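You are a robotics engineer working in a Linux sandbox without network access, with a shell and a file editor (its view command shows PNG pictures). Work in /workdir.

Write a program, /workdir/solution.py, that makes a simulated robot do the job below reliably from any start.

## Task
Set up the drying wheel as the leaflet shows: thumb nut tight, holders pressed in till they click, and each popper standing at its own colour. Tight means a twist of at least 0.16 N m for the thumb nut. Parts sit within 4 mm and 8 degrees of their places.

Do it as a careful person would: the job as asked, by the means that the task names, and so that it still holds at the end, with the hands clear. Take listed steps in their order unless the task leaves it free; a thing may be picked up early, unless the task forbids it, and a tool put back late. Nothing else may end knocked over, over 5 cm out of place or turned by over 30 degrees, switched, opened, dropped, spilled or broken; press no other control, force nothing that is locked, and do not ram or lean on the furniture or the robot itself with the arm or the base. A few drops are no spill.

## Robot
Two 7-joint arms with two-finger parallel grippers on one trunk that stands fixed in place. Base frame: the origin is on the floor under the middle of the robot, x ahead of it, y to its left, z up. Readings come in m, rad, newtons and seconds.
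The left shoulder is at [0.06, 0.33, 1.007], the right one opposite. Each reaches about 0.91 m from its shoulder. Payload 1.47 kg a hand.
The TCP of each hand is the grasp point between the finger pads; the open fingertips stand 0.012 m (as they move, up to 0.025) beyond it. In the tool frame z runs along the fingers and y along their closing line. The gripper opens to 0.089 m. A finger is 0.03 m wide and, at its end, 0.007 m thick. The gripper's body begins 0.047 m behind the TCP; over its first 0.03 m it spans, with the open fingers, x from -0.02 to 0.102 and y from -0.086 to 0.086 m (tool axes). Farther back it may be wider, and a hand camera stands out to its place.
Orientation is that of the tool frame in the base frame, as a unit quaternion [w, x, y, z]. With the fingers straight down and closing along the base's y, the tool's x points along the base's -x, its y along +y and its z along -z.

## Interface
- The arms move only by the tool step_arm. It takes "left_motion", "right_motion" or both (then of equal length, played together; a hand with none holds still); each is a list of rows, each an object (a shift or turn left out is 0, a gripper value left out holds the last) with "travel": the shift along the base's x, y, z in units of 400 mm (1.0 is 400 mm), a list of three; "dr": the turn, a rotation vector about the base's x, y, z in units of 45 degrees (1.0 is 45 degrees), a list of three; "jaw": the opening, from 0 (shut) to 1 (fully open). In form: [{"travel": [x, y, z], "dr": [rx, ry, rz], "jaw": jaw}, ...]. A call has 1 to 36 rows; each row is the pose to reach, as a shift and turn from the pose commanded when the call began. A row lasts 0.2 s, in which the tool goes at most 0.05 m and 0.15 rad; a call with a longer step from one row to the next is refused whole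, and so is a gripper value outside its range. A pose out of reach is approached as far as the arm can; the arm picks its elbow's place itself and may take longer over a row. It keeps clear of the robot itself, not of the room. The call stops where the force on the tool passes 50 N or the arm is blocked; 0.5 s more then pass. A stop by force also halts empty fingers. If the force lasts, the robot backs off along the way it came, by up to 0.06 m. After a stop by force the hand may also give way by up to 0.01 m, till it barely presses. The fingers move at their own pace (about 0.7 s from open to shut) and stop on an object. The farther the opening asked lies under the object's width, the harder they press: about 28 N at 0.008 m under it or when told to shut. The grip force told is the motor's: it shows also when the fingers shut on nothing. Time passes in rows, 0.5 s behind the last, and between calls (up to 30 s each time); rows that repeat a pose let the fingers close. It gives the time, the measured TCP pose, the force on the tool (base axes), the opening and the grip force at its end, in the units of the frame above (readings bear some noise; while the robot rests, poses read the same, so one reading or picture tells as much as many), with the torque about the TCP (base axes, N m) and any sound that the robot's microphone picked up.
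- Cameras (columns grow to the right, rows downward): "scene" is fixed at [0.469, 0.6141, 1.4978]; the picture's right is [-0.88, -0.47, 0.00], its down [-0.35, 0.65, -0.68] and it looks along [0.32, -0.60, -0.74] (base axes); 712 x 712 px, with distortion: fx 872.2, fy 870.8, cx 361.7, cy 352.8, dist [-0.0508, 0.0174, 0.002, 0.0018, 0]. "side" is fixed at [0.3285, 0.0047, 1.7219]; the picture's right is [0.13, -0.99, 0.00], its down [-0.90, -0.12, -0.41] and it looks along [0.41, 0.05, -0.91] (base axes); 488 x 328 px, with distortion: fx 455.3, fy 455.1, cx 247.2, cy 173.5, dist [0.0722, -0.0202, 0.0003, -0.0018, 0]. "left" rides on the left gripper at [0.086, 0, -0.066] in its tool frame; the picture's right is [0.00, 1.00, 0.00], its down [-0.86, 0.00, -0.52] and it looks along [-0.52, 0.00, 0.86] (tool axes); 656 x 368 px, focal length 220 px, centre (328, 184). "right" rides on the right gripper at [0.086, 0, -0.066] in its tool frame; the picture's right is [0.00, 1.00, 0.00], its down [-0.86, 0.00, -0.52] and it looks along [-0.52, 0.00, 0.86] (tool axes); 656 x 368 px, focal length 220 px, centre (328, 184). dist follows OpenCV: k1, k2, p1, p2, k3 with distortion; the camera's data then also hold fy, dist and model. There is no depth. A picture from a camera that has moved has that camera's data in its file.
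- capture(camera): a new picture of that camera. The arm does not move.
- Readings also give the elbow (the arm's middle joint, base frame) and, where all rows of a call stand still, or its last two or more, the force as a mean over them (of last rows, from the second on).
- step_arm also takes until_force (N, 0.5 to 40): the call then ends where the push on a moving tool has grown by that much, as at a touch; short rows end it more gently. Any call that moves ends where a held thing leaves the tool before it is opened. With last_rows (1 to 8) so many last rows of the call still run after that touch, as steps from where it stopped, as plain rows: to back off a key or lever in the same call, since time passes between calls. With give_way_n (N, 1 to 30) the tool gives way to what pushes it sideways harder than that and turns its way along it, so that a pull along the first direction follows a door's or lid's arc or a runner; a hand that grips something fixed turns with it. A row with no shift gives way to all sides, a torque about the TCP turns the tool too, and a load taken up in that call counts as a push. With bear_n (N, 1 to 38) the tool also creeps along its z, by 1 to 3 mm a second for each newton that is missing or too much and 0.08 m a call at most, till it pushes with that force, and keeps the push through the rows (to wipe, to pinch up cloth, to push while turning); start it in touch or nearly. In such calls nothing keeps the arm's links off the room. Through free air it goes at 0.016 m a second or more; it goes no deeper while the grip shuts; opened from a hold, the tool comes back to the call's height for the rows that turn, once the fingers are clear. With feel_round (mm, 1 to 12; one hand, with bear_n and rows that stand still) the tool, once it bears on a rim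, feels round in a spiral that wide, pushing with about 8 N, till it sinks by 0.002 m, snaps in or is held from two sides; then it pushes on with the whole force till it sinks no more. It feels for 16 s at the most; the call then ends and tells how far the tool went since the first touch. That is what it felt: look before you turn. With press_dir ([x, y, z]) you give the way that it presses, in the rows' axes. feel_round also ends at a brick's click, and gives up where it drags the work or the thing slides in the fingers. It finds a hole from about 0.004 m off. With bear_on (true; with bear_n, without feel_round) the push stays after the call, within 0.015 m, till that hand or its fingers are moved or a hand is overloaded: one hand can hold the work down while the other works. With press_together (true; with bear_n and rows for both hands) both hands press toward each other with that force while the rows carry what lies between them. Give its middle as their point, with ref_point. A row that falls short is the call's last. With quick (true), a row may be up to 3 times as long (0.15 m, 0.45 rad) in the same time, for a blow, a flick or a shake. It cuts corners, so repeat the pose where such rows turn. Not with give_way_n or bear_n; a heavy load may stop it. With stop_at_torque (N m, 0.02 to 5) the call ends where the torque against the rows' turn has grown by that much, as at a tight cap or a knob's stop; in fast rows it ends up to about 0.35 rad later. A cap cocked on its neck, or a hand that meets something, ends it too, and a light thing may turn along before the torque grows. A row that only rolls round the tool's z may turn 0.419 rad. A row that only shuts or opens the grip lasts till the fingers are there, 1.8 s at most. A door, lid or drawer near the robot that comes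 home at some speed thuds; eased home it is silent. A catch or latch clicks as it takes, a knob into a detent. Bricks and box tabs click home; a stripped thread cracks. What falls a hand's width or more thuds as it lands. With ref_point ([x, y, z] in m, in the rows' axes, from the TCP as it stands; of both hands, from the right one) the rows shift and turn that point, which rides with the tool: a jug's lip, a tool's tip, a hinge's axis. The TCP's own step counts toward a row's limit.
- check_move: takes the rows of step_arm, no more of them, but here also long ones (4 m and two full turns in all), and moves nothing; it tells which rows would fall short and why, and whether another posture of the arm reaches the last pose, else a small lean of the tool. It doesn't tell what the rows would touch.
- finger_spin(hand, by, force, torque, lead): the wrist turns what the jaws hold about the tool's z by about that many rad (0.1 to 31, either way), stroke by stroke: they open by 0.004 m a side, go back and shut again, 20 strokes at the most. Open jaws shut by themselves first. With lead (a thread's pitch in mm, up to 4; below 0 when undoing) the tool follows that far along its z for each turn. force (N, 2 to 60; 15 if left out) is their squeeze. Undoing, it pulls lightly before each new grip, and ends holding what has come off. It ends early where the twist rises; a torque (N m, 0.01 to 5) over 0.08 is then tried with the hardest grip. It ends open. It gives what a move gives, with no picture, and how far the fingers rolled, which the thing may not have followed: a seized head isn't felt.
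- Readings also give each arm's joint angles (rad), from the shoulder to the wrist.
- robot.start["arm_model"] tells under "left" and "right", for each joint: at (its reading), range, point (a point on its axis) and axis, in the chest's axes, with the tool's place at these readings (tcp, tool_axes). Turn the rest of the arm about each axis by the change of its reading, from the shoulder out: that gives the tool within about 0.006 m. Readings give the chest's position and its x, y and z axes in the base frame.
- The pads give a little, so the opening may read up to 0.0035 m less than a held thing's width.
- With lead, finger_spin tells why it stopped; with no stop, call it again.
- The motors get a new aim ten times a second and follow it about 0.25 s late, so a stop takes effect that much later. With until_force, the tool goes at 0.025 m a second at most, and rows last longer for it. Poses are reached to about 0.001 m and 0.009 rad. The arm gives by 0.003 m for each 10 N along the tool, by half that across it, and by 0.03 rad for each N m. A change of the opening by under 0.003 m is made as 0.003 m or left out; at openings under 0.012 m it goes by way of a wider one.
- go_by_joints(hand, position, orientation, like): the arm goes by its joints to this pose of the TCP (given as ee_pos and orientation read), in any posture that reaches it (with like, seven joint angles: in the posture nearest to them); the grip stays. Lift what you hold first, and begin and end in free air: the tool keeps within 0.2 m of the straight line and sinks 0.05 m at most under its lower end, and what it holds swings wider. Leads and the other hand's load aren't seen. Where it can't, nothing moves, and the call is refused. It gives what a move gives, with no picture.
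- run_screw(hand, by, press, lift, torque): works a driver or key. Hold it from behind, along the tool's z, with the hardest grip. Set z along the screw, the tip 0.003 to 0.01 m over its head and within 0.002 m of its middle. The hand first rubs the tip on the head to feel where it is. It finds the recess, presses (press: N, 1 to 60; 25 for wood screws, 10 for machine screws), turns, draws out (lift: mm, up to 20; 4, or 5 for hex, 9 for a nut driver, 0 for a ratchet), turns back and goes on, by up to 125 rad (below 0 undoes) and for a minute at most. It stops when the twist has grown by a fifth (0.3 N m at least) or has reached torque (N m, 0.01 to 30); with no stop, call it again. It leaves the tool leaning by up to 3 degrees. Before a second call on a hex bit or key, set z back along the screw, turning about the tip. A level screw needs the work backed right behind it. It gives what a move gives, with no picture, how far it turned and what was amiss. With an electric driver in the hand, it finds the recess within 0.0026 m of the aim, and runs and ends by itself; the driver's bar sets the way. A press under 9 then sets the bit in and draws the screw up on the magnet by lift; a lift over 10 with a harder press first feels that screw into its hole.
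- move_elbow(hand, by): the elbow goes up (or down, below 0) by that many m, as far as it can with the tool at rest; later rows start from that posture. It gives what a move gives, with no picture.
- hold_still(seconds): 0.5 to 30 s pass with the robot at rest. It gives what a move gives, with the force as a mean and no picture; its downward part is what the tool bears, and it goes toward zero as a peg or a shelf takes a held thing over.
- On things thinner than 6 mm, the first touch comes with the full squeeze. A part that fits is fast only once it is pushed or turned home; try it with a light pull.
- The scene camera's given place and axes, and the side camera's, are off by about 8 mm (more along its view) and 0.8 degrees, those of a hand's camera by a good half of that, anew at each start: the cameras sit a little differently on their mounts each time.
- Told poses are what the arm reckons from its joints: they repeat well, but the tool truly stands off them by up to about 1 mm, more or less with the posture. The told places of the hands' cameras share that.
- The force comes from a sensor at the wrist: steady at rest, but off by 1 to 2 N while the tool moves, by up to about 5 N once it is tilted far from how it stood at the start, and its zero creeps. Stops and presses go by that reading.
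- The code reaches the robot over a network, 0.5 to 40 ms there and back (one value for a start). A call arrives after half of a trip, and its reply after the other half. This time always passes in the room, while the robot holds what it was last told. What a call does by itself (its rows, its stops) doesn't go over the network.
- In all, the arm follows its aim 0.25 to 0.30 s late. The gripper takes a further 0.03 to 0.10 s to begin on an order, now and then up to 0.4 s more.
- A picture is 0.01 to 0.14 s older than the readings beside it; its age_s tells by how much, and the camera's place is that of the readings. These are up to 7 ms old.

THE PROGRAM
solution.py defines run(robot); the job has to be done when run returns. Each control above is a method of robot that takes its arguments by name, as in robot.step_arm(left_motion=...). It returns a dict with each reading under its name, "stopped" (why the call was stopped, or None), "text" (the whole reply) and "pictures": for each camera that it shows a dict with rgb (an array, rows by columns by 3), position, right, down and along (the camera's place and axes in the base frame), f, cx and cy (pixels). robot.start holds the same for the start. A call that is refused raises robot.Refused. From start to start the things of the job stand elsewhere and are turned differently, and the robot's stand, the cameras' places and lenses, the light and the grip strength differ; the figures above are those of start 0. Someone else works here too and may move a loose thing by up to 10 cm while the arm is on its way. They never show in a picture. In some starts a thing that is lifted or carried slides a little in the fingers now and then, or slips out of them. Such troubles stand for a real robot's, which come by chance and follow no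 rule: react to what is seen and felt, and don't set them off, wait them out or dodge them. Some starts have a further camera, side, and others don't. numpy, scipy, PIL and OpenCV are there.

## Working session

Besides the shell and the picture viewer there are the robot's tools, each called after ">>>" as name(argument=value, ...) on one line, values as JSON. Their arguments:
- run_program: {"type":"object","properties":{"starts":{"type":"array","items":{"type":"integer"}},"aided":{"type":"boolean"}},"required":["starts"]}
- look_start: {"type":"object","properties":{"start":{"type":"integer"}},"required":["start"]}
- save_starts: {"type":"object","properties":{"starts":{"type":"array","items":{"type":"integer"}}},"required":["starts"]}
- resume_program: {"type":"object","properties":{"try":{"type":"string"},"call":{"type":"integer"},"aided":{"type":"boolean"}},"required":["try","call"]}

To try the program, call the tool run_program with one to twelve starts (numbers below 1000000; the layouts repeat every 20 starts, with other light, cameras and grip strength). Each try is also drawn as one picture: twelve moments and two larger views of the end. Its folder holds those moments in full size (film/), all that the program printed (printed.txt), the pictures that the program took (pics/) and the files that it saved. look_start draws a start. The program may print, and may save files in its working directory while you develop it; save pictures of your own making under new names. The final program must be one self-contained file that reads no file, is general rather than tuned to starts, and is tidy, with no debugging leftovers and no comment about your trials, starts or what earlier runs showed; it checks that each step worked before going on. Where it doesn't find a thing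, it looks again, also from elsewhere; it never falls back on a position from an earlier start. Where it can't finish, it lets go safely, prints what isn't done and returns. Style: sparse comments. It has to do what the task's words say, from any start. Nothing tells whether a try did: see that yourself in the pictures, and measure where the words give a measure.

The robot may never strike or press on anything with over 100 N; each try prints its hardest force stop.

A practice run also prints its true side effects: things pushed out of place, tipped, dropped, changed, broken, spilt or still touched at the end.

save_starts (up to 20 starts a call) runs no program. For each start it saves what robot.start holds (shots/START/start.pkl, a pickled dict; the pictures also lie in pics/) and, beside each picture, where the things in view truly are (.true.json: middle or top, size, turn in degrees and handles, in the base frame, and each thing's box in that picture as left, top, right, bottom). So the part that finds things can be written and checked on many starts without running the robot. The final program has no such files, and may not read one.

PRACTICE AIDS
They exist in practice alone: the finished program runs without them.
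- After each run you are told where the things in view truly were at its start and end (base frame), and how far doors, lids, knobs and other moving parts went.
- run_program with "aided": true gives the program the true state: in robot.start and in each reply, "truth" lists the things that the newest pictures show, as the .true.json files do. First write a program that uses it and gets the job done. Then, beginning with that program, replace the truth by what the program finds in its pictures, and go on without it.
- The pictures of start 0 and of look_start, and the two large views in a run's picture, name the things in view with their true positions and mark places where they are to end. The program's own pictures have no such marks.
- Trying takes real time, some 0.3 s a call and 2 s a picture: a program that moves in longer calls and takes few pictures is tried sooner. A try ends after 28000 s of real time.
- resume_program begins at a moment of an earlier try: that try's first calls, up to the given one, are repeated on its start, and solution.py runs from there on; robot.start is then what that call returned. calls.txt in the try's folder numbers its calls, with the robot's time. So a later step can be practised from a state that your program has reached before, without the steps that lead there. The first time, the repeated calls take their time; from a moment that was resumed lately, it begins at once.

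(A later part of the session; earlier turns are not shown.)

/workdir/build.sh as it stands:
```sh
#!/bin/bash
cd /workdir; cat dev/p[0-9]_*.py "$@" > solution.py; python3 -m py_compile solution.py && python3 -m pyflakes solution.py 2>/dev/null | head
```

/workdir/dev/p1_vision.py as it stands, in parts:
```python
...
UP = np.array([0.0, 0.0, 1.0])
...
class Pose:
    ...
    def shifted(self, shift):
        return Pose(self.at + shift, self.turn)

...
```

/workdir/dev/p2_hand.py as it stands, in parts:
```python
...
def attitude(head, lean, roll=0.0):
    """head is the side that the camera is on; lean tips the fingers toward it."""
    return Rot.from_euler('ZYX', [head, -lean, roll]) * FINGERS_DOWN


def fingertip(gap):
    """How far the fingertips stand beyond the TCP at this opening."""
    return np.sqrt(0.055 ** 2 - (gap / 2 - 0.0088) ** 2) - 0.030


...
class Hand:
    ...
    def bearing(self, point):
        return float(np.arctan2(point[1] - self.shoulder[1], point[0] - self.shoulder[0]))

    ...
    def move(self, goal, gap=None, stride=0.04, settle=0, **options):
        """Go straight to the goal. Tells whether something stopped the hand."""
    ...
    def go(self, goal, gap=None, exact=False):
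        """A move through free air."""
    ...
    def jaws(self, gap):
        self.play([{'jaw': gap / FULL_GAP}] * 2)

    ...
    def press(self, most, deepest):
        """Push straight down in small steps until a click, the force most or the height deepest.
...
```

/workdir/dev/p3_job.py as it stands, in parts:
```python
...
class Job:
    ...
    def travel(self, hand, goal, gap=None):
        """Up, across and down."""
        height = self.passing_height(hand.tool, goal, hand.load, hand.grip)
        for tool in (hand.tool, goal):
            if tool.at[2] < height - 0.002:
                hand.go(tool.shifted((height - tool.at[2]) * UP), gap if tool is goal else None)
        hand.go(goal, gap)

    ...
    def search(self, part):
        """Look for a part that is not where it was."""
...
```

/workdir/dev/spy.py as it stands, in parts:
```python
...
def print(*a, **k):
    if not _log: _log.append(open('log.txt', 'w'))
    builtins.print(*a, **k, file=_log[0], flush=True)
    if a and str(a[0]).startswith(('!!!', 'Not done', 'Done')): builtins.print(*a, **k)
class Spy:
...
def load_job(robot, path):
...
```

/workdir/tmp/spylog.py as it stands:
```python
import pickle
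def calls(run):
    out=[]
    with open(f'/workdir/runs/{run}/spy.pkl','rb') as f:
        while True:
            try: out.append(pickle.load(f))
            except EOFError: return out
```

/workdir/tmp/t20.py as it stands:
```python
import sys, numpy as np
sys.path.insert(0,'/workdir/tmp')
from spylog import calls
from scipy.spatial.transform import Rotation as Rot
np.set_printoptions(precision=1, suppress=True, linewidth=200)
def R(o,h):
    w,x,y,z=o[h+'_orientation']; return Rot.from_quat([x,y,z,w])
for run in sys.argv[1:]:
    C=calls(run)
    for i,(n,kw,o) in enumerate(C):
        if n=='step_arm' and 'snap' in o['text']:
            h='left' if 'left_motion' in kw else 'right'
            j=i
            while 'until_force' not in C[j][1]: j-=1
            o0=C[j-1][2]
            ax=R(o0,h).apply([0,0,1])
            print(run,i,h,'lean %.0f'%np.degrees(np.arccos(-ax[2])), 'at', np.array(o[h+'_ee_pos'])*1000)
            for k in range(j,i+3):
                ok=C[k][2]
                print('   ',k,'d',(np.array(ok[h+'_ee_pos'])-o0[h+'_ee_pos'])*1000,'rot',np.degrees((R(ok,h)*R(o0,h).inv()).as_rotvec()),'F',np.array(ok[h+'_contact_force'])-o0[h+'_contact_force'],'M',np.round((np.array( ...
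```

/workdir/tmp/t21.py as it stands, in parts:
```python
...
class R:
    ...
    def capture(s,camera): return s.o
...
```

>>> run_program(starts=[12,13,14,15,16,17,18,19], aided=true)

```text
start 12: the program ran to its end; ended at 780 s after 498 calls; force stops 0; side effects: none; picture: runs/024_start12/film.png
truly, at the start (base frame, m): turner motor middle [0.676, 0.025, 0.801], turned -90.0 degrees; drying wheel middle [0.756, -0.155, 0.761], turned -150.0 degrees; clamp collar middle [0.596, -0.11, 0.753], turned -90.0 degrees; popper middle [0.741, 0.215, 0.806], turned 60.0 degrees; popper middle [0.811, 0.27, 0.806], turned 85.0 degrees; popper middle [0.741, 0.16, 0.806], turned 110.0 degrees; popper middle [0.811, 0.16, 0.806], turned 60.0 degrees; popper middle [0.811, 0.215, 0.806], turned 85.0 degrees; popper middle [0.741, 0.27, 0.806], turned 110.0 degrees; thumb nut middle [0.596, -0.185, 0.757], turned -90.0 degrees; lure holder middle [0.656, 0.27, 0.768], turned -90.0 degrees; lure holder middle [0.656, 0.215, 0.768], turned -90.0 degrees; lure holder middle [0.656, 0.16, 0.768], turned -90.0 degrees; lure holder middle [0.586, 0.27, 0.768], turned -90.0 degrees; lure holder middle [0.586, 0.215, 0.768], turned -90.0 degrees; lure holder middle [0.586, 0.16, 0.768], turned -90.0 degrees
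truly, at the end (base frame, m): turner motor middle [0.676, 0.025, 0.801], turned -90.0 degrees; drying wheel middle [0.676, 0.025, 0.823], turned -91.0 degrees; clamp collar middle [0.676, 0.025, 0.839], turned -117.0 degrees; popper middle [0.677, -0.037, 0.879], turned 97.0 degrees; popper middle [0.731, -0.009, 0.879], turned 103.0 degrees; popper middle [0.736, 0.055, 0.879], turned 151.0 degrees; popper middle [0.676, 0.094, 0.879], turned 18.0 degrees; popper middle [0.625, 0.054, 0.879], turned 67.0 degrees; popper middle [0.62, -0.007, 0.879], turned 54.0 degrees; thumb nut middle [0.676, 0.025, 0.851], turned -65.0 degrees; lure holder middle [0.621, 0.058, 0.827], turned -50.0 degrees; lure holder middle [0.675, -0.04, 0.827], turned -85.0 degrees; lure holder middle [0.677, 0.09, 0.826], turned -83.0 degrees; lure holder middle [0.619, -0.007, 0.826], turned -56.0 degrees; lure holder middle [0.733, 0.056, 0.826], turned -74.0 degrees; lure holder middle [0.731, -0.009, 0.826], turned -119.0 degrees
!!! Trouble: a leaning popper is out of reach
!!! Trouble: a leaning popper is out of reach
!!! Trouble: a leaning popper is out of reach
!!! Trouble: a leaning popper is out of reach
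!!! Trouble: a leaning popper is out of reach
Not done a leaning popper is out of reach

start 13: the program ran to its end; ended at 760 s after 471 calls; force stops 0; side effects: none; picture: runs/024_start13/film.png
truly, at the start (base frame, m): turner motor middle [0.676, 0.025, 0.801], turned -90.0 degrees; drying wheel middle [0.756, -0.155, 0.761], turned -150.0 degrees; clamp collar middle [0.596, -0.11, 0.753], turned -90.0 degrees; popper middle [0.741, 0.215, 0.806], turned 60.0 degrees; popper middle [0.811, 0.27, 0.806], turned 85.0 degrees; popper middle [0.741, 0.16, 0.806], turned 110.0 degrees; popper middle [0.811, 0.16, 0.806], turned 60.0 degrees; popper middle [0.811, 0.215, 0.806], turned 85.0 degrees; popper middle [0.741, 0.27, 0.806], turned 110.0 degrees; thumb nut middle [0.596, -0.185, 0.757], turned -90.0 degrees; lure holder middle [0.656, 0.27, 0.768], turned -90.0 degrees; lure holder middle [0.656, 0.215, 0.768], turned -90.0 degrees; lure holder middle [0.656, 0.16, 0.768], turned -90.0 degrees; lure holder middle [0.586, 0.27, 0.768], turned -90.0 degrees; lure holder middle [0.586, 0.215, 0.768], turned -90.0 degrees; lure holder middle [0.586, 0.16, 0.768], turned -90.0 degrees
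truly, at the end (base frame, m): turner motor middle [0.676, 0.025, 0.801], turned -90.0 degrees; drying wheel middle [0.676, 0.025, 0.823], turned -90.0 degrees; clamp collar middle [0.676, 0.025, 0.839], turned -116.0 degrees; popper middle [0.677, -0.041, 0.879], turned 99.0 degrees; popper middle [0.733, -0.008, 0.879], turned 104.0 degrees; popper middle [0.733, 0.057, 0.879], turned 154.0 degrees; popper middle [0.676, 0.09, 0.879], turned 22.0 degrees; popper middle [0.621, 0.057, 0.879], turned 69.0 degrees; popper middle [0.62, -0.008, 0.879], turned 64.0 degrees; thumb nut middle [0.676, 0.025, 0.851], turned -63.0 degrees; lure holder middle [0.62, 0.057, 0.826], turned -51.0 degrees; lure holder middle [0.677, -0.04, 0.826], turned -78.0 degrees; lure holder middle [0.676, 0.09, 0.826], turned -83.0 degrees; lure holder middle [0.62, -0.008, 0.826], turned -56.0 degrees; lure holder middle [0.733, -0.008, 0.826], turned -112.0 degrees; lure holder middle [0.733, 0.057, 0.826], turned -80.0 degrees
Done

start 14: the program ran to its end; ended at 702 s after 440 calls; force stops 0; side effects: none; picture: runs/024_start14/film.png
truly, at the start (base frame, m): turner motor middle [0.676, 0.025, 0.801], turned -90.0 degrees; drying wheel middle [0.756, -0.155, 0.761], turned -150.0 degrees; clamp collar middle [0.596, -0.11, 0.753], turned -90.0 degrees; popper middle [0.741, 0.215, 0.806], turned 60.0 degrees; popper middle [0.811, 0.27, 0.806], turned 85.0 degrees; popper middle [0.741, 0.16, 0.806], turned 110.0 degrees; popper middle [0.811, 0.16, 0.806], turned 60.0 degrees; popper middle [0.811, 0.215, 0.806], turned 85.0 degrees; popper middle [0.741, 0.27, 0.806], turned 110.0 degrees; thumb nut middle [0.596, -0.185, 0.757], turned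 -90.0 degrees; lure holder middle [0.656, 0.27, 0.768], turned -90.0 degrees; lure holder middle [0.656, 0.215, 0.768], turned -90.0 degrees; lure holder middle [0.656, 0.16, 0.768], turned -90.0 degrees; lure holder middle [0.586, 0.27, 0.768], turned -90.0 degrees; lure holder middle [0.586, 0.215, 0.768], turned -90.0 degrees; lure holder middle [0.586, 0.16, 0.768], turned -90.0 degrees
truly, at the end (base frame, m): turner motor middle [0.676, 0.025, 0.801], turned -90.0 degrees; drying wheel middle [0.675, 0.026, 0.823], turned -88.0 degrees; clamp collar middle [0.676, 0.025, 0.839], turned 44.0 degrees; popper middle [0.68, -0.042, 0.879], turned 98.0 degrees; popper middle [0.735, -0.007, 0.879], turned 43.0 degrees; popper middle [0.731, 0.059, 0.879], turned 152.0 degrees; popper middle [0.673, 0.091, 0.879], turned 32.0 degrees; popper middle [0.618, 0.057, 0.879], turned 68.0 degrees; popper middle [0.62, -0.008, 0.879], turned 54.0 degrees; thumb nut middle [0.676, 0.025, 0.851], turned -65.0 degrees; lure holder middle [0.618, 0.057, 0.826], turned -48.0 degrees; lure holder middle [0.677, -0.04, 0.826], turned -72.0 degrees; lure holder middle [0.674, 0.091, 0.826], turned -81.0 degrees; lure holder middle [0.62, -0.008, 0.826], turned -53.0 degrees; lure holder middle [0.731, 0.06, 0.826], turned -69.0 degrees; lure holder middle [0.733, -0.005, 0.826], turned -117.0 degrees
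!!! Trouble: a leaning popper is out of reach
!!! Trouble: a leaning popper is out of reach
!!! Trouble: a leaning popper is out of reach
!!! Trouble: a leaning popper is out of reach
!!! Trouble: a leaning popper is out of reach
Not done a leaning popper is out of reach

start 15: the program ran to its end; ended at 719 s after 438 calls; force stops 0; side effects: none; picture: runs/024_start15/film.png
truly, at the start (base frame, m): turner motor middle [0.676, 0.025, 0.801], turned -90.0 degrees; drying wheel middle [0.756, -0.155, 0.761], turned -150.0 degrees; clamp collar middle [0.596, -0.11, 0.753], turned -90.0 degrees; popper middle [0.741, 0.215, 0.806], turned 60.0 degrees; popper middle [0.811, 0.27, 0.806], turned 85.0 degrees; popper middle [0.741, 0.16, 0.806], turned 110.0 degrees; popper middle [0.811, 0.16, 0.806], turned 60.0 degrees; popper middle [0.811, 0.215, 0.806], turned 85.0 degrees; popper middle [0.741, 0.27, 0.806], turned 110.0 degrees; thumb nut middle [0.596, -0.185, 0.757], turned -90.0 degrees; lure holder middle [0.656, 0.27, 0.768], turned -90.0 degrees; lure holder middle [0.656, 0.215, 0.768], turned -90.0 degrees; lure holder middle [0.656, 0.16, 0.768], turned -90.0 degrees; lure holder middle [0.586, 0.27, 0.768], turned -90.0 degrees; lure holder middle [0.586, 0.215, 0.768], turned -90.0 degrees; lure holder middle [0.586, 0.16, 0.768], turned -90.0 degrees
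truly, at the end (base frame, m): turner motor middle [0.676, 0.025, 0.801], turned -90.0 degrees; drying wheel middle [0.676, 0.025, 0.823], turned -91.0 degrees; clamp collar middle [0.676, 0.025, 0.839], turned -117.0 degrees; popper middle [0.676, -0.039, 0.879], turned 98.0 degrees; popper middle [0.731, -0.008, 0.879], turned 42.0 degrees; popper middle [0.733, 0.057, 0.879], turned 151.0 degrees; popper middle [0.677, 0.091, 0.879], turned 31.0 degrees; popper middle [0.62, 0.059, 0.879], turned 68.0 degrees; popper middle [0.618, -0.007, 0.879], turned 64.0 degrees; thumb nut middle [0.676, 0.025, 0.851], turned -65.0 degrees; lure holder middle [0.62, 0.059, 0.826], turned -50.0 degrees; lure holder middle [0.675, -0.04, 0.826], turned -86.0 degrees; lure holder middle [0.677, 0.09, 0.826], turned -85.0 degrees; lure holder middle [0.619, -0.006, 0.826], turned -54.0 degrees; lure holder middle [0.732, 0.057, 0.826], turned -78.0 degrees; lure holder middle [0.731, -0.008, 0.826], turned -120.0 degrees
Done

start 16: the program ran to its end; ended at 754 s after 481 calls; force stops 0; side effects: none; picture: runs/024_start16/film.png
truly, at the start (base frame, m): turner motor middle [0.676, 0.025, 0.801], turned -90.0 degrees; drying wheel middle [0.756, -0.155, 0.761], turned -150.0 degrees; clamp collar middle [0.596, -0.11, 0.753], turned -90.0 degrees; popper middle [0.741, 0.215, 0.806], turned 60.0 degrees; popper middle [0.811, 0.27, 0.806], turned 85.0 degrees; popper middle [0.741, 0.16, 0.806], turned 110.0 degrees; popper middle [0.811, 0.16, 0.806], turned 60.0 degrees; popper middle [0.811, 0.215, 0.806], turned 85.0 degrees; popper middle [0.741, 0.27, 0.806], turned 110.0 degrees; thumb nut middle [0.596, -0.185, 0.757], turned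 -90.0 degrees; lure holder middle [0.656, 0.27, 0.768], turned -90.0 degrees; lure holder middle [0.656, 0.215, 0.768], turned -90.0 degrees; lure holder middle [0.656, 0.16, 0.768], turned -90.0 degrees; lure holder middle [0.586, 0.27, 0.768], turned -90.0 degrees; lure holder middle [0.586, 0.215, 0.768], turned -90.0 degrees; lure holder middle [0.586, 0.16, 0.768], turned -90.0 degrees
truly, at the end (base frame, m): turner motor middle [0.676, 0.025, 0.801], turned -90.0 degrees; drying wheel middle [0.675, 0.025, 0.823], turned -90.0 degrees; clamp collar middle [0.675, 0.025, 0.839], turned -107.0 degrees; popper middle [0.673, -0.037, 0.879], turned 96.0 degrees; popper middle [0.729, -0.004, 0.879], turned 95.0 degrees; popper middle [0.732, 0.058, 0.879], turned 150.0 degrees; popper middle [0.675, 0.089, 0.879], turned 30.0 degrees; popper middle [0.619, 0.058, 0.879], turned 67.0 degrees; popper middle [0.619, -0.008, 0.879], turned 64.0 degrees; thumb nut middle [0.676, 0.025, 0.851], turned -79.0 degrees; lure holder middle [0.619, 0.058, 0.826], turned -48.0 degrees; lure holder middle [0.675, -0.04, 0.826], turned -75.0 degrees; lure holder middle [0.675, 0.09, 0.826], turned -83.0 degrees; lure holder middle [0.619, -0.007, 0.827], turned -53.0 degrees; lure holder middle [0.732, 0.058, 0.826], turned -71.0 degrees; lure holder middle [0.732, -0.007, 0.826], turned -119.0 degrees
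!!! Trouble: a leaning popper is out of reach
!!! Trouble: a leaning popper is out of reach
!!! Trouble: a leaning popper is out of reach
!!! Trouble: a leaning popper is out of reach
!!! Trouble: a leaning popper is out of reach
Not done a leaning popper is out of reach

start 17: the program ran to its end; ended at 542 s after 318 calls; force stops 0; side effects: none; picture: runs/024_start17/film.png
truly, at the start (base frame, m): turner motor middle [0.676, 0.025, 0.801], turned -90.0 degrees; drying wheel middle [0.756, -0.155, 0.761], turned -150.0 degrees; clamp collar middle [0.596, -0.11, 0.753], turned -90.0 degrees; popper middle [0.741, 0.215, 0.806], turned 60.0 degrees; popper middle [0.811, 0.27, 0.806], turned 85.0 degrees; popper middle [0.741, 0.16, 0.806], turned 110.0 degrees; popper middle [0.811, 0.16, 0.806], turned 60.0 degrees; popper middle [0.811, 0.215, 0.806], turned 85.0 degrees; popper middle [0.741, 0.27, 0.806], turned 110.0 degrees; thumb nut middle [0.596, -0.185, 0.757], turned -90.0 degrees; lure holder middle [0.656, 0.27, 0.768], turned -90.0 degrees; lure holder middle [0.656, 0.215, 0.768], turned -90.0 degrees; lure holder middle [0.656, 0.16, 0.768], turned -90.0 degrees; lure holder middle [0.586, 0.27, 0.768], turned -90.0 degrees; lure holder middle [0.586, 0.215, 0.768], turned -90.0 degrees; lure holder middle [0.586, 0.16, 0.768], turned -90.0 degrees
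truly, at the end (base frame, m): turner motor middle [0.675, 0.024, 0.801], turned -90.0 degrees; drying wheel middle [0.674, 0.025, 0.823], turned -90.0 degrees; clamp collar middle [0.675, 0.025, 0.839], turned -138.0 degrees; popper middle [0.741, 0.215, 0.806], turned 60.0 degrees; popper middle [0.811, 0.27, 0.806], turned 85.0 degrees; popper middle [0.741, 0.16, 0.806], turned 110.0 degrees; popper middle [0.811, 0.16, 0.806], turned 60.0 degrees; popper middle [0.811, 0.215, 0.806], turned 85.0 degrees; popper middle [0.741, 0.27, 0.806], turned 110.0 degrees; thumb nut middle [0.675, 0.024, 0.851], turned -70.0 degrees; lure holder middle [0.618, 0.058, 0.826], turned -50.0 degrees; lure holder middle [0.674, -0.04, 0.826], turned -76.0 degrees; lure holder middle [0.674, 0.09, 0.826], turned -84.0 degrees; lure holder middle [0.577, 0.203, 0.77], turned -27.0 degrees; lure holder middle [0.731, -0.007, 0.826], turned -111.0 degrees; lure holder middle [0.731, 0.058, 0.826], turned -79.0 degrees
!!! Trouble: the holder slipped out of the fingers
!!! Trouble: the holder is not in sight
!!! Trouble: the holder is not in sight
!!! Trouble: the holder is not in sight
!!! Trouble: the holder is not in sight
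Not done the holder is not in sight

start 18: the program ran to its end; ended at 1267 s after 814 calls; force stops 0; side effects: none; picture: runs/024_start18/film.png
truly, at the start (base frame, m): turner motor middle [0.676, 0.025, 0.801], turned -90.0 degrees; drying wheel middle [0.756, -0.155, 0.761], turned -150.0 degrees; clamp collar middle [0.596, -0.11, 0.753], turned -90.0 degrees; popper middle [0.741, 0.215, 0.806], turned 60.0 degrees; popper middle [0.811, 0.27, 0.806], turned 85.0 degrees; popper middle [0.741, 0.16, 0.806], turned 110.0 degrees; popper middle [0.811, 0.16, 0.806], turned 60.0 degrees; popper middle [0.811, 0.215, 0.806], turned 85.0 degrees; popper middle [0.741, 0.27, 0.806], turned 110.0 degrees; thumb nut middle [0.596, -0.185, 0.757], turned -90.0 degrees; lure holder middle [0.656, 0.27, 0.768], turned -90.0 degrees; lure holder middle [0.656, 0.215, 0.768], turned -90.0 degrees; lure holder middle [0.656, 0.16, 0.768], turned -90.0 degrees; lure holder middle [0.586, 0.27, 0.768], turned -90.0 degrees; lure holder middle [0.586, 0.215, 0.768], turned -90.0 degrees; lure holder middle [0.586, 0.16, 0.768], turned -90.0 degrees
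truly, at the end (base frame, m): turner motor middle [0.676, 0.025, 0.801], turned -90.0 degrees; drying wheel middle [0.676, 0.025, 0.823], turned -90.0 degrees; clamp collar middle [0.676, 0.025, 0.839], turned -156.0 degrees; popper middle [0.676, -0.04, 0.879], turned 99.0 degrees; popper middle [0.732, -0.007, 0.879], turned 102.0 degrees; popper middle [0.733, 0.058, 0.879], turned 151.0 degrees; popper middle [0.676, 0.09, 0.879], turned 32.0 degrees; popper middle [0.621, 0.057, 0.879], turned 71.0 degrees; popper middle [0.621, -0.007, 0.879], turned 48.0 degrees; thumb nut middle [0.676, 0.025, 0.851], turned -67.0 degrees; lure holder middle [0.62, 0.058, 0.827], turned -50.0 degrees; lure holder middle [0.676, -0.04, 0.826], turned -78.0 degrees; lure holder middle [0.676, 0.09, 0.826], turned -82.0 degrees; lure holder middle [0.62, -0.007, 0.827], turned -53.0 degrees; lure holder middle [0.732, 0.058, 0.826], turned -79.0 degrees; lure holder middle [0.732, -0.007, 0.826], turned -118.0 degrees
!!! Trouble: a popper keeps leaning in its holder
!!! Trouble: a popper keeps leaning in its holder
Done

start 19: the program ran to its end; ended at 1353 s after 920 calls; force stops 0; side effects: none; picture: runs/024_start19/film.png
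truly, at the start (base frame, m): turner motor middle [0.676, 0.025, 0.801], turned -90.0 degrees; drying wheel middle [0.756, -0.155, 0.761], turned -150.0 degrees; clamp collar middle [0.596, -0.11, 0.753], turned -90.0 degrees; popper middle [0.741, 0.215, 0.806], turned 60.0 degrees; popper middle [0.811, 0.27, 0.806], turned 85.0 degrees; popper middle [0.741, 0.16, 0.806], turned 110.0 degrees; popper middle [0.811, 0.16, 0.806], turned 60.0 degrees; popper middle [0.811, 0.215, 0.806], turned 85.0 degrees; popper middle [0.741, 0.27, 0.806], turned 110.0 degrees; thumb nut middle [0.596, -0.185, 0.757], turned -90.0 degrees; lure holder middle [0.656, 0.27, 0.768], turned -90.0 degrees; lure holder middle [0.656, 0.215, 0.768], turned -90.0 degrees; lure holder middle [0.656, 0.16, 0.768], turned -90.0 degrees; lure holder middle [0.586, 0.27, 0.768], turned -90.0 degrees; lure holder middle [0.586, 0.215, 0.768], turned -90.0 degrees; lure holder middle [0.586, 0.16, 0.768], turned -90.0 degrees
truly, at the end (base frame, m): turner motor middle [0.677, 0.025, 0.801], turned -90.0 degrees; drying wheel middle [0.677, 0.024, 0.823], turned -88.0 degrees; clamp collar middle [0.677, 0.025, 0.839], turned -117.0 degrees; popper middle [0.679, -0.041, 0.879], turned -21.0 degrees; popper middle [0.734, -0.006, 0.879], turned 74.0 degrees; popper middle [0.733, 0.059, 0.879], turned 153.0 degrees; popper middle [0.675, 0.089, 0.879], turned 21.0 degrees; popper middle [0.621, 0.055, 0.879], turned 75.0 degrees; popper middle [0.622, -0.01, 0.879], turned 83.0 degrees; thumb nut middle [0.677, 0.025, 0.851], turned -66.0 degrees; lure holder middle [0.675, 0.089, 0.826], turned -75.0 degrees; lure holder middle [0.622, -0.01, 0.826], turned -22.0 degrees; lure holder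 middle [0.679, -0.041, 0.826], turned -93.0 degrees; lure holder middle [0.62, 0.055, 0.827], turned -70.0 degrees; lure holder middle [0.734, -0.006, 0.826], turned -113.0 degrees; lure holder middle [0.732, 0.059, 0.826], turned -81.0 degrees
!!! Trouble: the clamp collar does not go into its place
!!! Trouble: the clamp collar does not go into its place
!!! Trouble: a popper keeps leaning in its holder
!!! Trouble: a popper keeps leaning in its holder
Done
```

```bash
cd /workdir; for s in 12 16 18 19; do echo "-- $s"; sed -n '/=== inspect/,$p' runs/024_start$s/log.txt | grep -E ' lean ' | awk '{n=$1; if(n!=p){printf "\n%s",n; p=n}; gsub(/[][,]/,""); if (($4*$4+$5*$5)>9) printf "  s%s(%s,%s)",$3,$4,$5}' | uniq -f1 | head -22 | tr '\n' '|'; echo;  grep TRUTH runs/024_start$s/log.txt | tail -1 | grep -o "('der'[^)]*)" | tr '\n' ' ' | sed "s/'der', //g"; echo; done; sed -n '/=== mount_collar/,/=== start_nut/p' runs/024_start19/log.txt | grep -vE 'follow wheel|SAVED' | sed -E 's/\{.*\}//; s/ M \[[^]]*\]//' | cut -c1-150 | awk '!/TOUCH/' | tr '\n' '|' | sed 's/  */ /g; s/| lower ->//g'
```

```text
-- 12
|#478  s3(6.7,-2.0)  s4(-1.0,7.5)  s1(4.8,6.6)  s5(8.9,-7.9)|#482  s3(6.8,-2.0)  s4(-1.0,7.6)  s1(4.7,6.6)  s5(8.8,-8.2)|#486  s3(6.8,-2.0)  s4(-1.0,7.6)  s1(4.7,6.6)  s5(9.0,-8.0)|#490  s3(6.8,-2.0)  s4(-1.0,7.7)  s1(4.7,6.7)  s5(8.8,-8.0)|#494  s3(6.8,-2.0)  s4(-0.9,7.6)  s1(4.7,6.7)  s5(8.9,-8.2)|
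(621, 58, 827, -50, 3) (675, -40, 827, -85, 1) (677, 90, 826, -83, 0) (619, -7, 826, -56, 0) (733, 56, 826, -74, 1) (731, -9, 826, -119, 1) 
-- 16
|#421  s3(4.6,5.1)  s2(-4.3,5.4)  s1(-4.4,6.1)|#435  s3(3.6,3.7)  s2(-4.4,5.4)  s1(-4.3,6.2)|#449  s3(3.1,-3.3)  s2(-4.3,5.4)  s1(-4.3,6.1)|#463  s3(0.9,4.0)  s2(-4.4,5.4)  s1(-4.4,6.2)|#477  s2(-4.4,5.4)  s1(-4.3,6.1)|
(619, 58, 826, -48, 0) (675, -40, 826, -75, 1) (675, 90, 826, -83, 0) (619, -7, 827, -53, 0) (732, 58, 826, -71, 0) (732, -7, 826, -119, 0) 
-- 18
|#457  s3(6.3,1.6)  s2(-1.6,-5.9)  s5(7.7,-6.3)  s0(8.7,-0.9)|#503  s5(7.8,-5.4)  s0(8.5,-1.0)|#529  s5(7.9,-4.9)  s0(8.9,-1.4)|#554  s5(7.5,-5.1)  s0(8.5,-2.4)|#581  s5(7.5,-4.7)  s0(8.7,-2.0)|#608  s5(7.9,-3.4)  s0(7.8,1.8)|#634  s5(7.1,-5.0)  s0(7.6,-3.5)|#661  s5(7.1,-4.7)  s0(7.5,3.5)|#688  s5(6.9,-4.5)  s0(4.0,-6.7)|#713  s5(6.6,-4.6)|#727  s5(6.4,-4.9)|#741  s5(6.2,-4.0)|#755  s5(7.1,-3.2)|#769  s5(7.1,-2.4)|#783  s5(7.1,-3.2)|#796  s5(6.9,-3.7)|#812|
(620, 58, 827, -50, 1) (676, -40, 826, -78, 0) (676, 90, 826, -82, 0) (620, -7, 827, -53, 1) (732, 58, 826, -79, 0) (732, -7, 826, -118, 0) 
-- 19
|#629  s3(5.0,5.7)  s1(-0.4,-6.9)  s5(9.2,-3.3)|#663  s5(9.1,-2.9)|#677  s5(8.9,-2.6)|#705  s5(8.4,-2.2)|#719  s5(8.7,-2.3)|#733  s5(8.0,-2.1)|#747  s5(8.8,-2.4)|#763  s5(8.4,-2.4)|#777  s5(8.5,-2.5)|#791  s5(8.0,-2.2)|#805  s5(8.4,-2.2)|#819  s5(8.3,-2.6)|#833  s5(8.4,-2.3)|#847  s5(8.3,-2.4)|#877  s5(8.2,-2.4)|#891  s5(7.4,-2.7)|#904  s5(8.0,-2.5)|#918|
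(675, 89, 826, -75, 0) (622, -10, 826, -22, 0) (679, -41, 826, -93, 0) (620, 55, 827, -70, 1) (734, -6, 826, -113, 0) (732, 59, 826, -81, 0) 
=== mount_collar call 60|PLAN clamp collar [596.5, -110.0, 756.1] -> [676.8, 24.9, 842.9] cost 0.96 left [4.0, 0.6, -26.3]|CAL left [0.3, -3.6, -4.0] [0.2, -0.1, -0.1] wheel [676.8, 24.6, 819.3] -179.1 white [1.0386 1.0115 0.9498]| #77 follow clamp collar True met 0.76 [595.2, -110.2, 756.1] d [-1.3, -0.2, 0.1] yaw 0.0 tilt 0.0| #80 follow clamp collar True met 0.69 [595.4, -110.0, 756.0] d [0.2, 0.2, -0.1] yaw 0.0 tilt 0.0| #86 load clamp collar met 0.63 d(tool) [-1.1, 0.2, 1.2] rot [0.0, -3.8, -0.0] gap 0.0241 ('ERR', [-1.9, 0.3, -2.6], 0) 15.0 14.8 14.9 15.0 14.6 14.6 14.7 14.6 14.7 14.5 14.3 13.6 13.3 14.0 14.2 14.4 14.4| TRUTH [('eel', 677, 25, 823, -89, 0), ('lar', 681, 22, 856, -117, 1), ('nut', 596, -185, 757, -90, 0)]| TRUTH [('eel', 677, 25, 823, -89, 0), ('lar', 681, 22, 856, -117, 1), ('nut', 596, -185, 757, -90, 0)]|!!! Trouble: the clamp collar does not go into its place| #153 load clamp collar met 0.49 d(tool) [-0.7, -0.2, 1.1] rot [0.0, -2.1, -0.0] gap 0.0241 ('ERR', [-2.6, -0.3, -3.9], 1) -2.4|=== mount_collar call 158|PLAN clamp collar [596.1, -110.6, 753.6] -> [676.8, 24.4, 843.2] cost 0.66 left [4.0, 0.6, -26.4]| #162 follow clamp collar True met 0.66 [595.5, -111.1, 753.9] d [-0.5, -0.5, 0.3] yaw 0.5 tilt 0.1| #165 follow clamp collar True met 0.67 [596.1, -110.4, 754.1] d [0.5, 0.7, 0.2] yaw 0.5 tilt 0.1| #171 load clamp collar met 0.65 d(tool) [-0.6, 0.2, 0.4] rot [-0.0, -4.2, 0.0] gap 0.0241 ('ERR', [-2.2, 1.7, -2.9], 0) 13.7 13.7 13.6 13.5 13.7 13.5 13.5 13.4 13.2 13.4 13.3 13.0 12.0 12.4 13.3 13.3 13.3| TRUTH [('eel', 677, 25, 823, -89, 0), ('lar', 681, 23, 856, -117, 0), ('nut', 596, -185, 757, -90, 0)]|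 TRUTH [('eel', 677, 25, 823, -89, 0), ('lar', 681, 23, 856, -117, 0), ('nut', 596, -185, 757, -90, 0)]|!!! Trouble: the clamp collar does not go into its place| #238 load clamp collar met 0.48 d(tool) [0.0, -0.2, -0.3] rot [0.0, -0.0, -0.0] gap 0.0241 ('ERR', [-2.2, -0.4, -3.0], 0) 0.8|=== mount_collar call 243|PLAN clamp collar [596.1, -110.7, 754.9] -> [676.6, 24.6, 843.5] cost 0.66 left [4.0, 0.6, -26.3]| #247 follow clamp collar True met 0.72 [596.9, -110.7, 755.2] d [0.8, 0.0, 0.3] yaw 0.6 tilt 0.4| #251 follow clamp collar True met 0.75 [597.1, -110.7, 755.3] d [0.2, -0.0, 0.1] yaw 0.6 tilt 0.4| #257 load clamp collar met 0.68 d(tool) [-0.0, 0.2, 0.1] rot [-0.0, -0.0, 0.0] gap 0.0241 ('ERR', [-0.8, 1.1, -1.6], 0) 14.8 14.6 15.2 14.6 1.0| #278 follow clamp collar True met 0.75 [678.2, 25.4, 844.2] d [2.7, -0.5, -0.1] yaw -26.4 tilt 0.4|=== start_nut call 278|
```

```bash
cd /workdir; grep -H ' load ' runs/024_start*/log.txt | python3 -c "
import sys,re,numpy as np
for l in sys.stdin:
    v=[np.array(eval(x)) for x in re.findall(r'\[[^\]]*\]',l)]
    if np.abs(v[0]).max()>1.6 or np.abs(v[1]).max()>0.9 or np.abs(v[2]).max()>1.9 or not re.search(r', [01]\)',l): print(l.strip().replace('runs/024_','').replace('/log.txt:',''))
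"; grep -H 'False' runs/024_start*/log.txt | cut -c1-110; grep -B3 -A3 'left the tool' runs/024_start17/log.txt | cut -c1-420
```

```text
start12  #86 load clamp collar met 0.53 d(tool) [-1.5, 0.1, 1.9] rot [0.0, -3.7, -0.0] gap 0.0241 ('ERR', [-1.4, 1.3, -2.5], 0)
start12  #238 load holder met 0.75 d(tool) [-0.0, 0.1, 1.1] rot [0.0, -0.0, 0.0] gap 0.0177 ('ERR', [-0.6, 1.0, -2.4], 0)
start12  #418 load popper met 0.73 d(tool) [-0.8, -0.2, 1.7] rot [-0.0, 0.0, 0.0] gap 0.0221 ('ERR', [-0.1, 1.4, -2.2], 0)
start13  #304 load popper met 0.68 d(tool) [-0.1, 0.6, 0.3] rot [-0.0, 0.0, 0.0] gap 0.0216 ('ERR', [-2.0, -1.1, -0.5], 1)
start13  #340 load popper met 0.80 d(tool) [-0.2, 0.7, 0.3] rot [0.0, -0.0, 0.0] gap 0.0216 ('ERR', [-0.8, -2.0, -1.2], 0)
start14  #53 load wheel met 1.00 d(tool) [-0.1, -0.0, -0.3] rot [0.1, 0.1, 0.2] gap 0.042 ('ERR', [-0.4, 0.0, 2.0], 0)
start14  #92 load clamp collar met 0.42 d(tool) [-1.6, 0.4, -1.1] rot [-0.1, -3.7, 0.0] gap 0.0225 ('ERR', [1.8, -1.0, 2.9], 0)
start15  #86 load clamp collar met 0.56 d(tool) [-1.4, 0.1, 1.7] rot [-0.0, -3.8, 0.0] gap 0.0239 ('ERR', [-2.0, -0.5, -2.2], 0)
start15  #177 load holder met 0.70 d(tool) [-0.0, 0.5, 0.2] rot [0.0, -0.0, -0.0] gap 0.0181 ('ERR', [-1.0, -1.4, -0.4], 2)
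start16  #309 load popper met 0.64 d(tool) [0.0, 0.2, -0.1] rot [-0.0, 0.0, 0.0] gap 0.022 ('ERR', [0.3, -2.2, -0.8], 1)
start16  #412 load popper met 0.61 d(tool) [0.0, 0.2, -0.2] rot [-0.0, -0.0, 0.0] gap 0.022 ('ERR', [0.9, -2.4, 0.1], 0)
start18  #234 load holder met 0.60 d(tool) [0.0, -0.3, -0.1] rot [0.0, 0.0, 0.0] gap 0.0175 ('ERR', [0.3, 0.3, -0.5], 2)
start19  #86 load clamp collar met 0.63 d(tool) [-1.1, 0.2, 1.2] rot [0.0, -3.8, -0.0] gap 0.0241 ('ERR', [-1.9, 0.3, -2.6], 0)
start19  #153 load clamp collar met 0.49 d(tool) [-0.7, -0.2, 1.1] rot [0.0, -2.1, -0.0] gap 0.0241 ('ERR', [-2.6, -0.3, -3.9], 1)
start19  #171 load clamp collar met 0.65 d(tool) [-0.6, 0.2, 0.4] rot [-0.0, -4.2, 0.0] gap 0.0241 ('ERR', [-2.2, 1.7, -2.9], 0)
start19  #238 load clamp collar met 0.48 d(tool) [0.0, -0.2, -0.3] rot [0.0, -0.0, -0.0] gap 0.0241 ('ERR', [-2.2, -0.4, -3.0], 0)
runs/024_start14/log.txt:  #76 follow clamp collar False met 0.00 [595.5, -109.7, 757.9] d [0.0, 0.0, 0.0] yaw
runs/024_start16/log.txt:  #76 follow clamp collar False met 0.00 [596.2, -110.3, 757.3] d [0.0, 0.0, 0.0] yaw
runs/024_start17/log.txt:  #287 follow holder False met 0.38 [547.4, 42.5, 784.0] d [0.0, 0.0, 0.0] yaw 0.0 ti
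runs/024_start17/log.txt:  #293 follow holder False met 0.22 [540.6, 30.4, 784.0] d [0.0, 0.0, 0.0] yaw 0.0 ti
runs/024_start17/log.txt:  #307 follow holder False met 0.20 [537.5, 9.1, 784.0] d [0.0, 0.0, 0.0] yaw 0.0 til
runs/024_start18/log.txt:  #76 follow clamp collar False met 0.00 [596.1, -111.1, 757.4] d [0.0, 0.0, 0.0] yaw
PLAN holder [586.2, 269.5, 783.5] -> [619.0, -7.6, 840.5] cost 0.48 left [0.0, -46.6, -11.1]
  #271 follow holder True met 0.81 [586.7, 269.4, 783.5] d [0.5, -0.1, -0.1] yaw 0.0 tilt 0.0
  #275 follow holder True met 0.78 [586.3, 269.6, 783.1] d [-0.4, 0.2, -0.4] yaw 0.0 tilt 0.0
  #279 l 506.7 {} [0.6013, 0.1504, 0.9029] F [1.1, 0.7, -0.3] M [-0.08, 0.16, 0.0] gap 0.0 stopped in row 4 (left hand): the held thing left the tool; the commanded pose is now the measured one ['heard: thud']
  TRUTH [('eel', 674, 25, 823, -90, 0), ('lar', 675, 25, 839, -138, 0), ('nut', 675, 24, 851, -70, 0), ('der', 618, 58, 826, -50, 1), ('der', 674, -40, 826, -76, 1), ('der', 674, 90, 826, -84, 1), ('der', 731, -7, 826, -111, 0), ('der', 731, 58, 826, -79, 0)]
  TRUTH [('eel', 674, 25, 823, -90, 0), ('lar', 675, 25, 839, -138, 0), ('nut', 675, 24, 851, -70, 0), ('der', 618, 58, 826, -50, 1), ('der', 674, -40, 826, -76, 1), ('der', 674, 90, 826, -84, 1), ('der', 731, -7, 826, -111, 0), ('der', 731, 58, 826, -79, 0)]
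SAVED trouble281 call 281
```

```bash
cd /workdir; grep -E 'SAVED seat' runs/024_start12/log.txt | tr '\n' ' '; echo; sed -n '/=== seat_holder 5/,/SAVED/p' runs/024_start12/log.txt | sed -E 's/\{.*\}//' | cut -c1-170; python3 tmp/t20.py 024_start12 | awk '/at \[6(1|2)[0-9]\.[0-9]* +(5|6)/{p=1;print;next} /^024/{p=0} p'
cat > dev/exp4.py <<'E'
def run(robot):
    robot.start = {**pickle.load(open('/workdir/shots/12/start.pkl','rb')), **robot.hold_still(seconds=0.5)}
    job = load_job(Spy(robot), '/workdir/runs/024_start12/seat_holder0.job')
    h = job.busy
    def show():
        o = job.robot.capture(camera='left'); print('!!!', [(*np.round(np.array(t['centre'])*1000).astype(int).tolist(), t['tilt']) for t in o['truth'] if 'holder' in t['name']])
    show()
    for seat in (5, 1):
        p = job.seated[seat].pose.at
        tool = Pose(p + (fingertip(0) + 0.006) * UP, attitude(h.bearing(p), 0))
        job.travel(h, tool.shifted(0.02 * UP), 0.002); h.go(tool, exact=True)
        h.move(tool.shifted(-0.01 * UP), stride=0.0016, settle=2, until_force=3)
        for f in (10, 25):
            h.clicked = False; h.press(f, h.tool.at[2] - 0.006); print('!!!', f, h.tool.at, h.clicked); show()
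        h.go(tool.shifted(0.02 * UP)); h.jaws(0.06); show()
E
./build.sh dev/spy.py dev/exp4.py
```

```text
SAVED seat_holder3 call 194 SAVED seat_holder2 call 224 SAVED seat_holder4 call 253 SAVED seat_holder1 call 280 SAVED seat_holder5 call 304 SAVED seat_holder0 call 331 
=== seat_holder 5 call 280
PLAN holder [656.3, 270.4, 783.0] -> [619.3, 58.2, 840.4] cost 0.10 left [0.0, -65.7, -25.9]
  #284 follow holder True met 0.73 [655.5, 270.2, 783.0] d [-0.7, -0.2, -0.0] yaw 0.0 tilt 0.0
  #288 follow holder True met 0.75 [655.6, 270.6, 782.5] d [0.0, 0.4, -0.4] yaw 0.0 tilt 0.0
  #294 load holder met 0.74 d(tool) [0.0, -0.3, 0.2] rot [-0.0, 0.0, -0.0] gap 0.018 ('ERR', [-0.5, 0.7, -0.8], 0)
  #294 follow wheel True met 1.00 [675.7, 25.6, 818.2] d [0.3, 0.3, -0.1] yaw 179.6 tilt 0.1
  #296 l 534.4  [0.6206, 0.0578, 0.8547] F [0.5, 0.0, 0.7] M [0.0, 0.05, 0.01] gap 0.018 TOUCH 8 
  lower -> 5.9
  #300 l 539.1  [0.6204, 0.058, 0.8481] F [0.6, -0.1, 8.5] M [-0.04, 0.02, 0.01] gap 0.018  ['heard: snap']
  #304 follow wheel True met 1.00 [676.3, 25.7, 818.2] d [0.6, 0.1, 0.0] yaw 179.6 tilt 0.1
SAVED seat_holder5 call 304
024_start12 300 left lean 0 at [620.4  58.  848.1]
    296 d [ 0.4 -0.3 -7.1] rot [-0.3 -0.4  0. ] F [ 0.3 -0.1  1.2] M [2. 2. 1.] 
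    297 d [ 0.4 -0.3 -7.7] rot [-0.3 -0.4  0. ] F [-1.6  1.1  5. ] M [3. 8. 0.] 
    298 d [ 0.7 -0.3 -8.5] rot [-0.2 -0.2  0. ] F [-1.8  1.2  7.8] M [2. 7. 0.] 
    299 d [  0.4  -0.3 -10. ] rot [-0.2 -0.4  0. ] F [-1.5  0.7 10.7] M [5. 7. 1.] 
    300 d [  0.2  -0.1 -13.7] rot [-0.3 -0.6  0. ] F [ 0.4 -0.2  9. ] M [-2. -1.  1.] SNAP
    301 d [  0.4  -0.2 -13.4] rot [-0.2 -0.3  0. ] F [ 0.2 -0.3  0.9] M [ 2. -1.  1.] 
    302 d [  0.3  -0.2 -13.5] rot [-0.2 -0.3  0. ] F [ 0.  -0.2  0.3] M [2. 0. 0.] 
```

>>> resume_program(try="024_start12", call=331, aided=true)

```text
start 12: the program crashed; ended at 628 s after 47 calls; force stops 0; side effects: none; picture: runs/025_start12/film.png
truly, at the start (base frame, m): turner motor middle [0.676, 0.025, 0.801], turned -90.0 degrees; drying wheel middle [0.756, -0.155, 0.761], turned -150.0 degrees; clamp collar middle [0.596, -0.11, 0.753], turned -90.0 degrees; popper middle [0.741, 0.215, 0.806], turned 60.0 degrees; popper middle [0.811, 0.27, 0.806], turned 85.0 degrees; popper middle [0.741, 0.16, 0.806], turned 110.0 degrees; popper middle [0.811, 0.16, 0.806], turned 60.0 degrees; popper middle [0.811, 0.215, 0.806], turned 85.0 degrees; popper middle [0.741, 0.27, 0.806], turned 110.0 degrees; thumb nut middle [0.596, -0.185, 0.757], turned -90.0 degrees; lure holder middle [0.656, 0.27, 0.768], turned -90.0 degrees; lure holder middle [0.656, 0.215, 0.768], turned -90.0 degrees; lure holder middle [0.656, 0.16, 0.768], turned -90.0 degrees; lure holder middle [0.586, 0.27, 0.768], turned -90.0 degrees; lure holder middle [0.586, 0.215, 0.768], turned -90.0 degrees; lure holder middle [0.586, 0.16, 0.768], turned -90.0 degrees
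truly, at the end (base frame, m): turner motor middle [0.676, 0.025, 0.801], turned -90.0 degrees; drying wheel middle [0.676, 0.025, 0.823], turned -90.0 degrees; clamp collar middle [0.676, 0.025, 0.839], turned -116.0 degrees; popper middle [0.741, 0.215, 0.806], turned 60.0 degrees; popper middle [0.811, 0.27, 0.806], turned 85.0 degrees; popper middle [0.741, 0.16, 0.806], turned 110.0 degrees; popper middle [0.811, 0.16, 0.806], turned 60.0 degrees; popper middle [0.811, 0.215, 0.806], turned 85.0 degrees; popper middle [0.741, 0.27, 0.806], turned 110.0 degrees; thumb nut middle [0.676, 0.025, 0.851], turned -65.0 degrees; lure holder middle [0.62, 0.057, 0.826], turned -50.0 degrees; lure holder middle [0.676, -0.04, 0.826], turned -85.0 degrees; lure holder middle [0.677, 0.09, 0.826], turned -83.0 degrees; lure holder middle [0.62, -0.008, 0.826], turned -55.0 degrees; lure holder middle [0.733, 0.057, 0.826], turned -73.0 degrees; lure holder middle [0.732, -0.008, 0.826], turned -118.0 degrees
!!! [(620, 58, 827, 0), (675, -40, 827, 1), (676, 90, 826, 1), (619, -8, 826, 1), (732, 56, 826, 0), (732, -9, 826, 1)]
!!! 10 [0.62   0.058  0.8645] False
!!! [(620, 57, 826, 0), (675, -40, 827, 2), (676, 90, 826, 1), (619, -7, 826, 1), (732, 56, 827, 1), (731, -9, 827, 1)]
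!!! 25 [0.6195 0.0582 0.8663] False
!!! [(620, 57, 826, 0), (676, -41, 827, 1), (677, 89, 826, 1), (619, -8, 826, 1), (733, 56, 826, 0), (732, -9, 826, 1)]
!!! [(620, 57, 826, 0), (676, -41, 827, 1), (677, 89, 826, 1), (619, -8, 826, 1), (733, 56, 826, 0), (732, -9, 826, 1)]
!!! 10 [ 0.6742 -0.0387  0.8648] False
!!! [(620, 57, 827, 1), (676, -40, 826, 0), (676, 90, 827, 0), (620, -8, 826, 1), (732, 57, 827, 0), (732, -7, 826, 1)]
!!! 25 [ 0.6734 -0.0383  0.8651] False
!!! [(620, 57, 826, 0), (676, -40, 826, 0), (677, 90, 826, 1), (620, -8, 826, 1), (733, 57, 826, 0), (732, -8, 826, 1)]
Traceback (most recent call last):
  File "solution.py", line 1316, in run
    h.go(tool.shifted(0.02 * UP)); h.jaws(0.06); show()
    ~~~~^^^^^^^^^^^^^^^^^^^^^^^^^
  File "solution.py", line 569, in go
    raise Trouble('the %s hand fell short of its goal' % self.side)
<run_path>.Trouble: the left hand fell short of its goal
```

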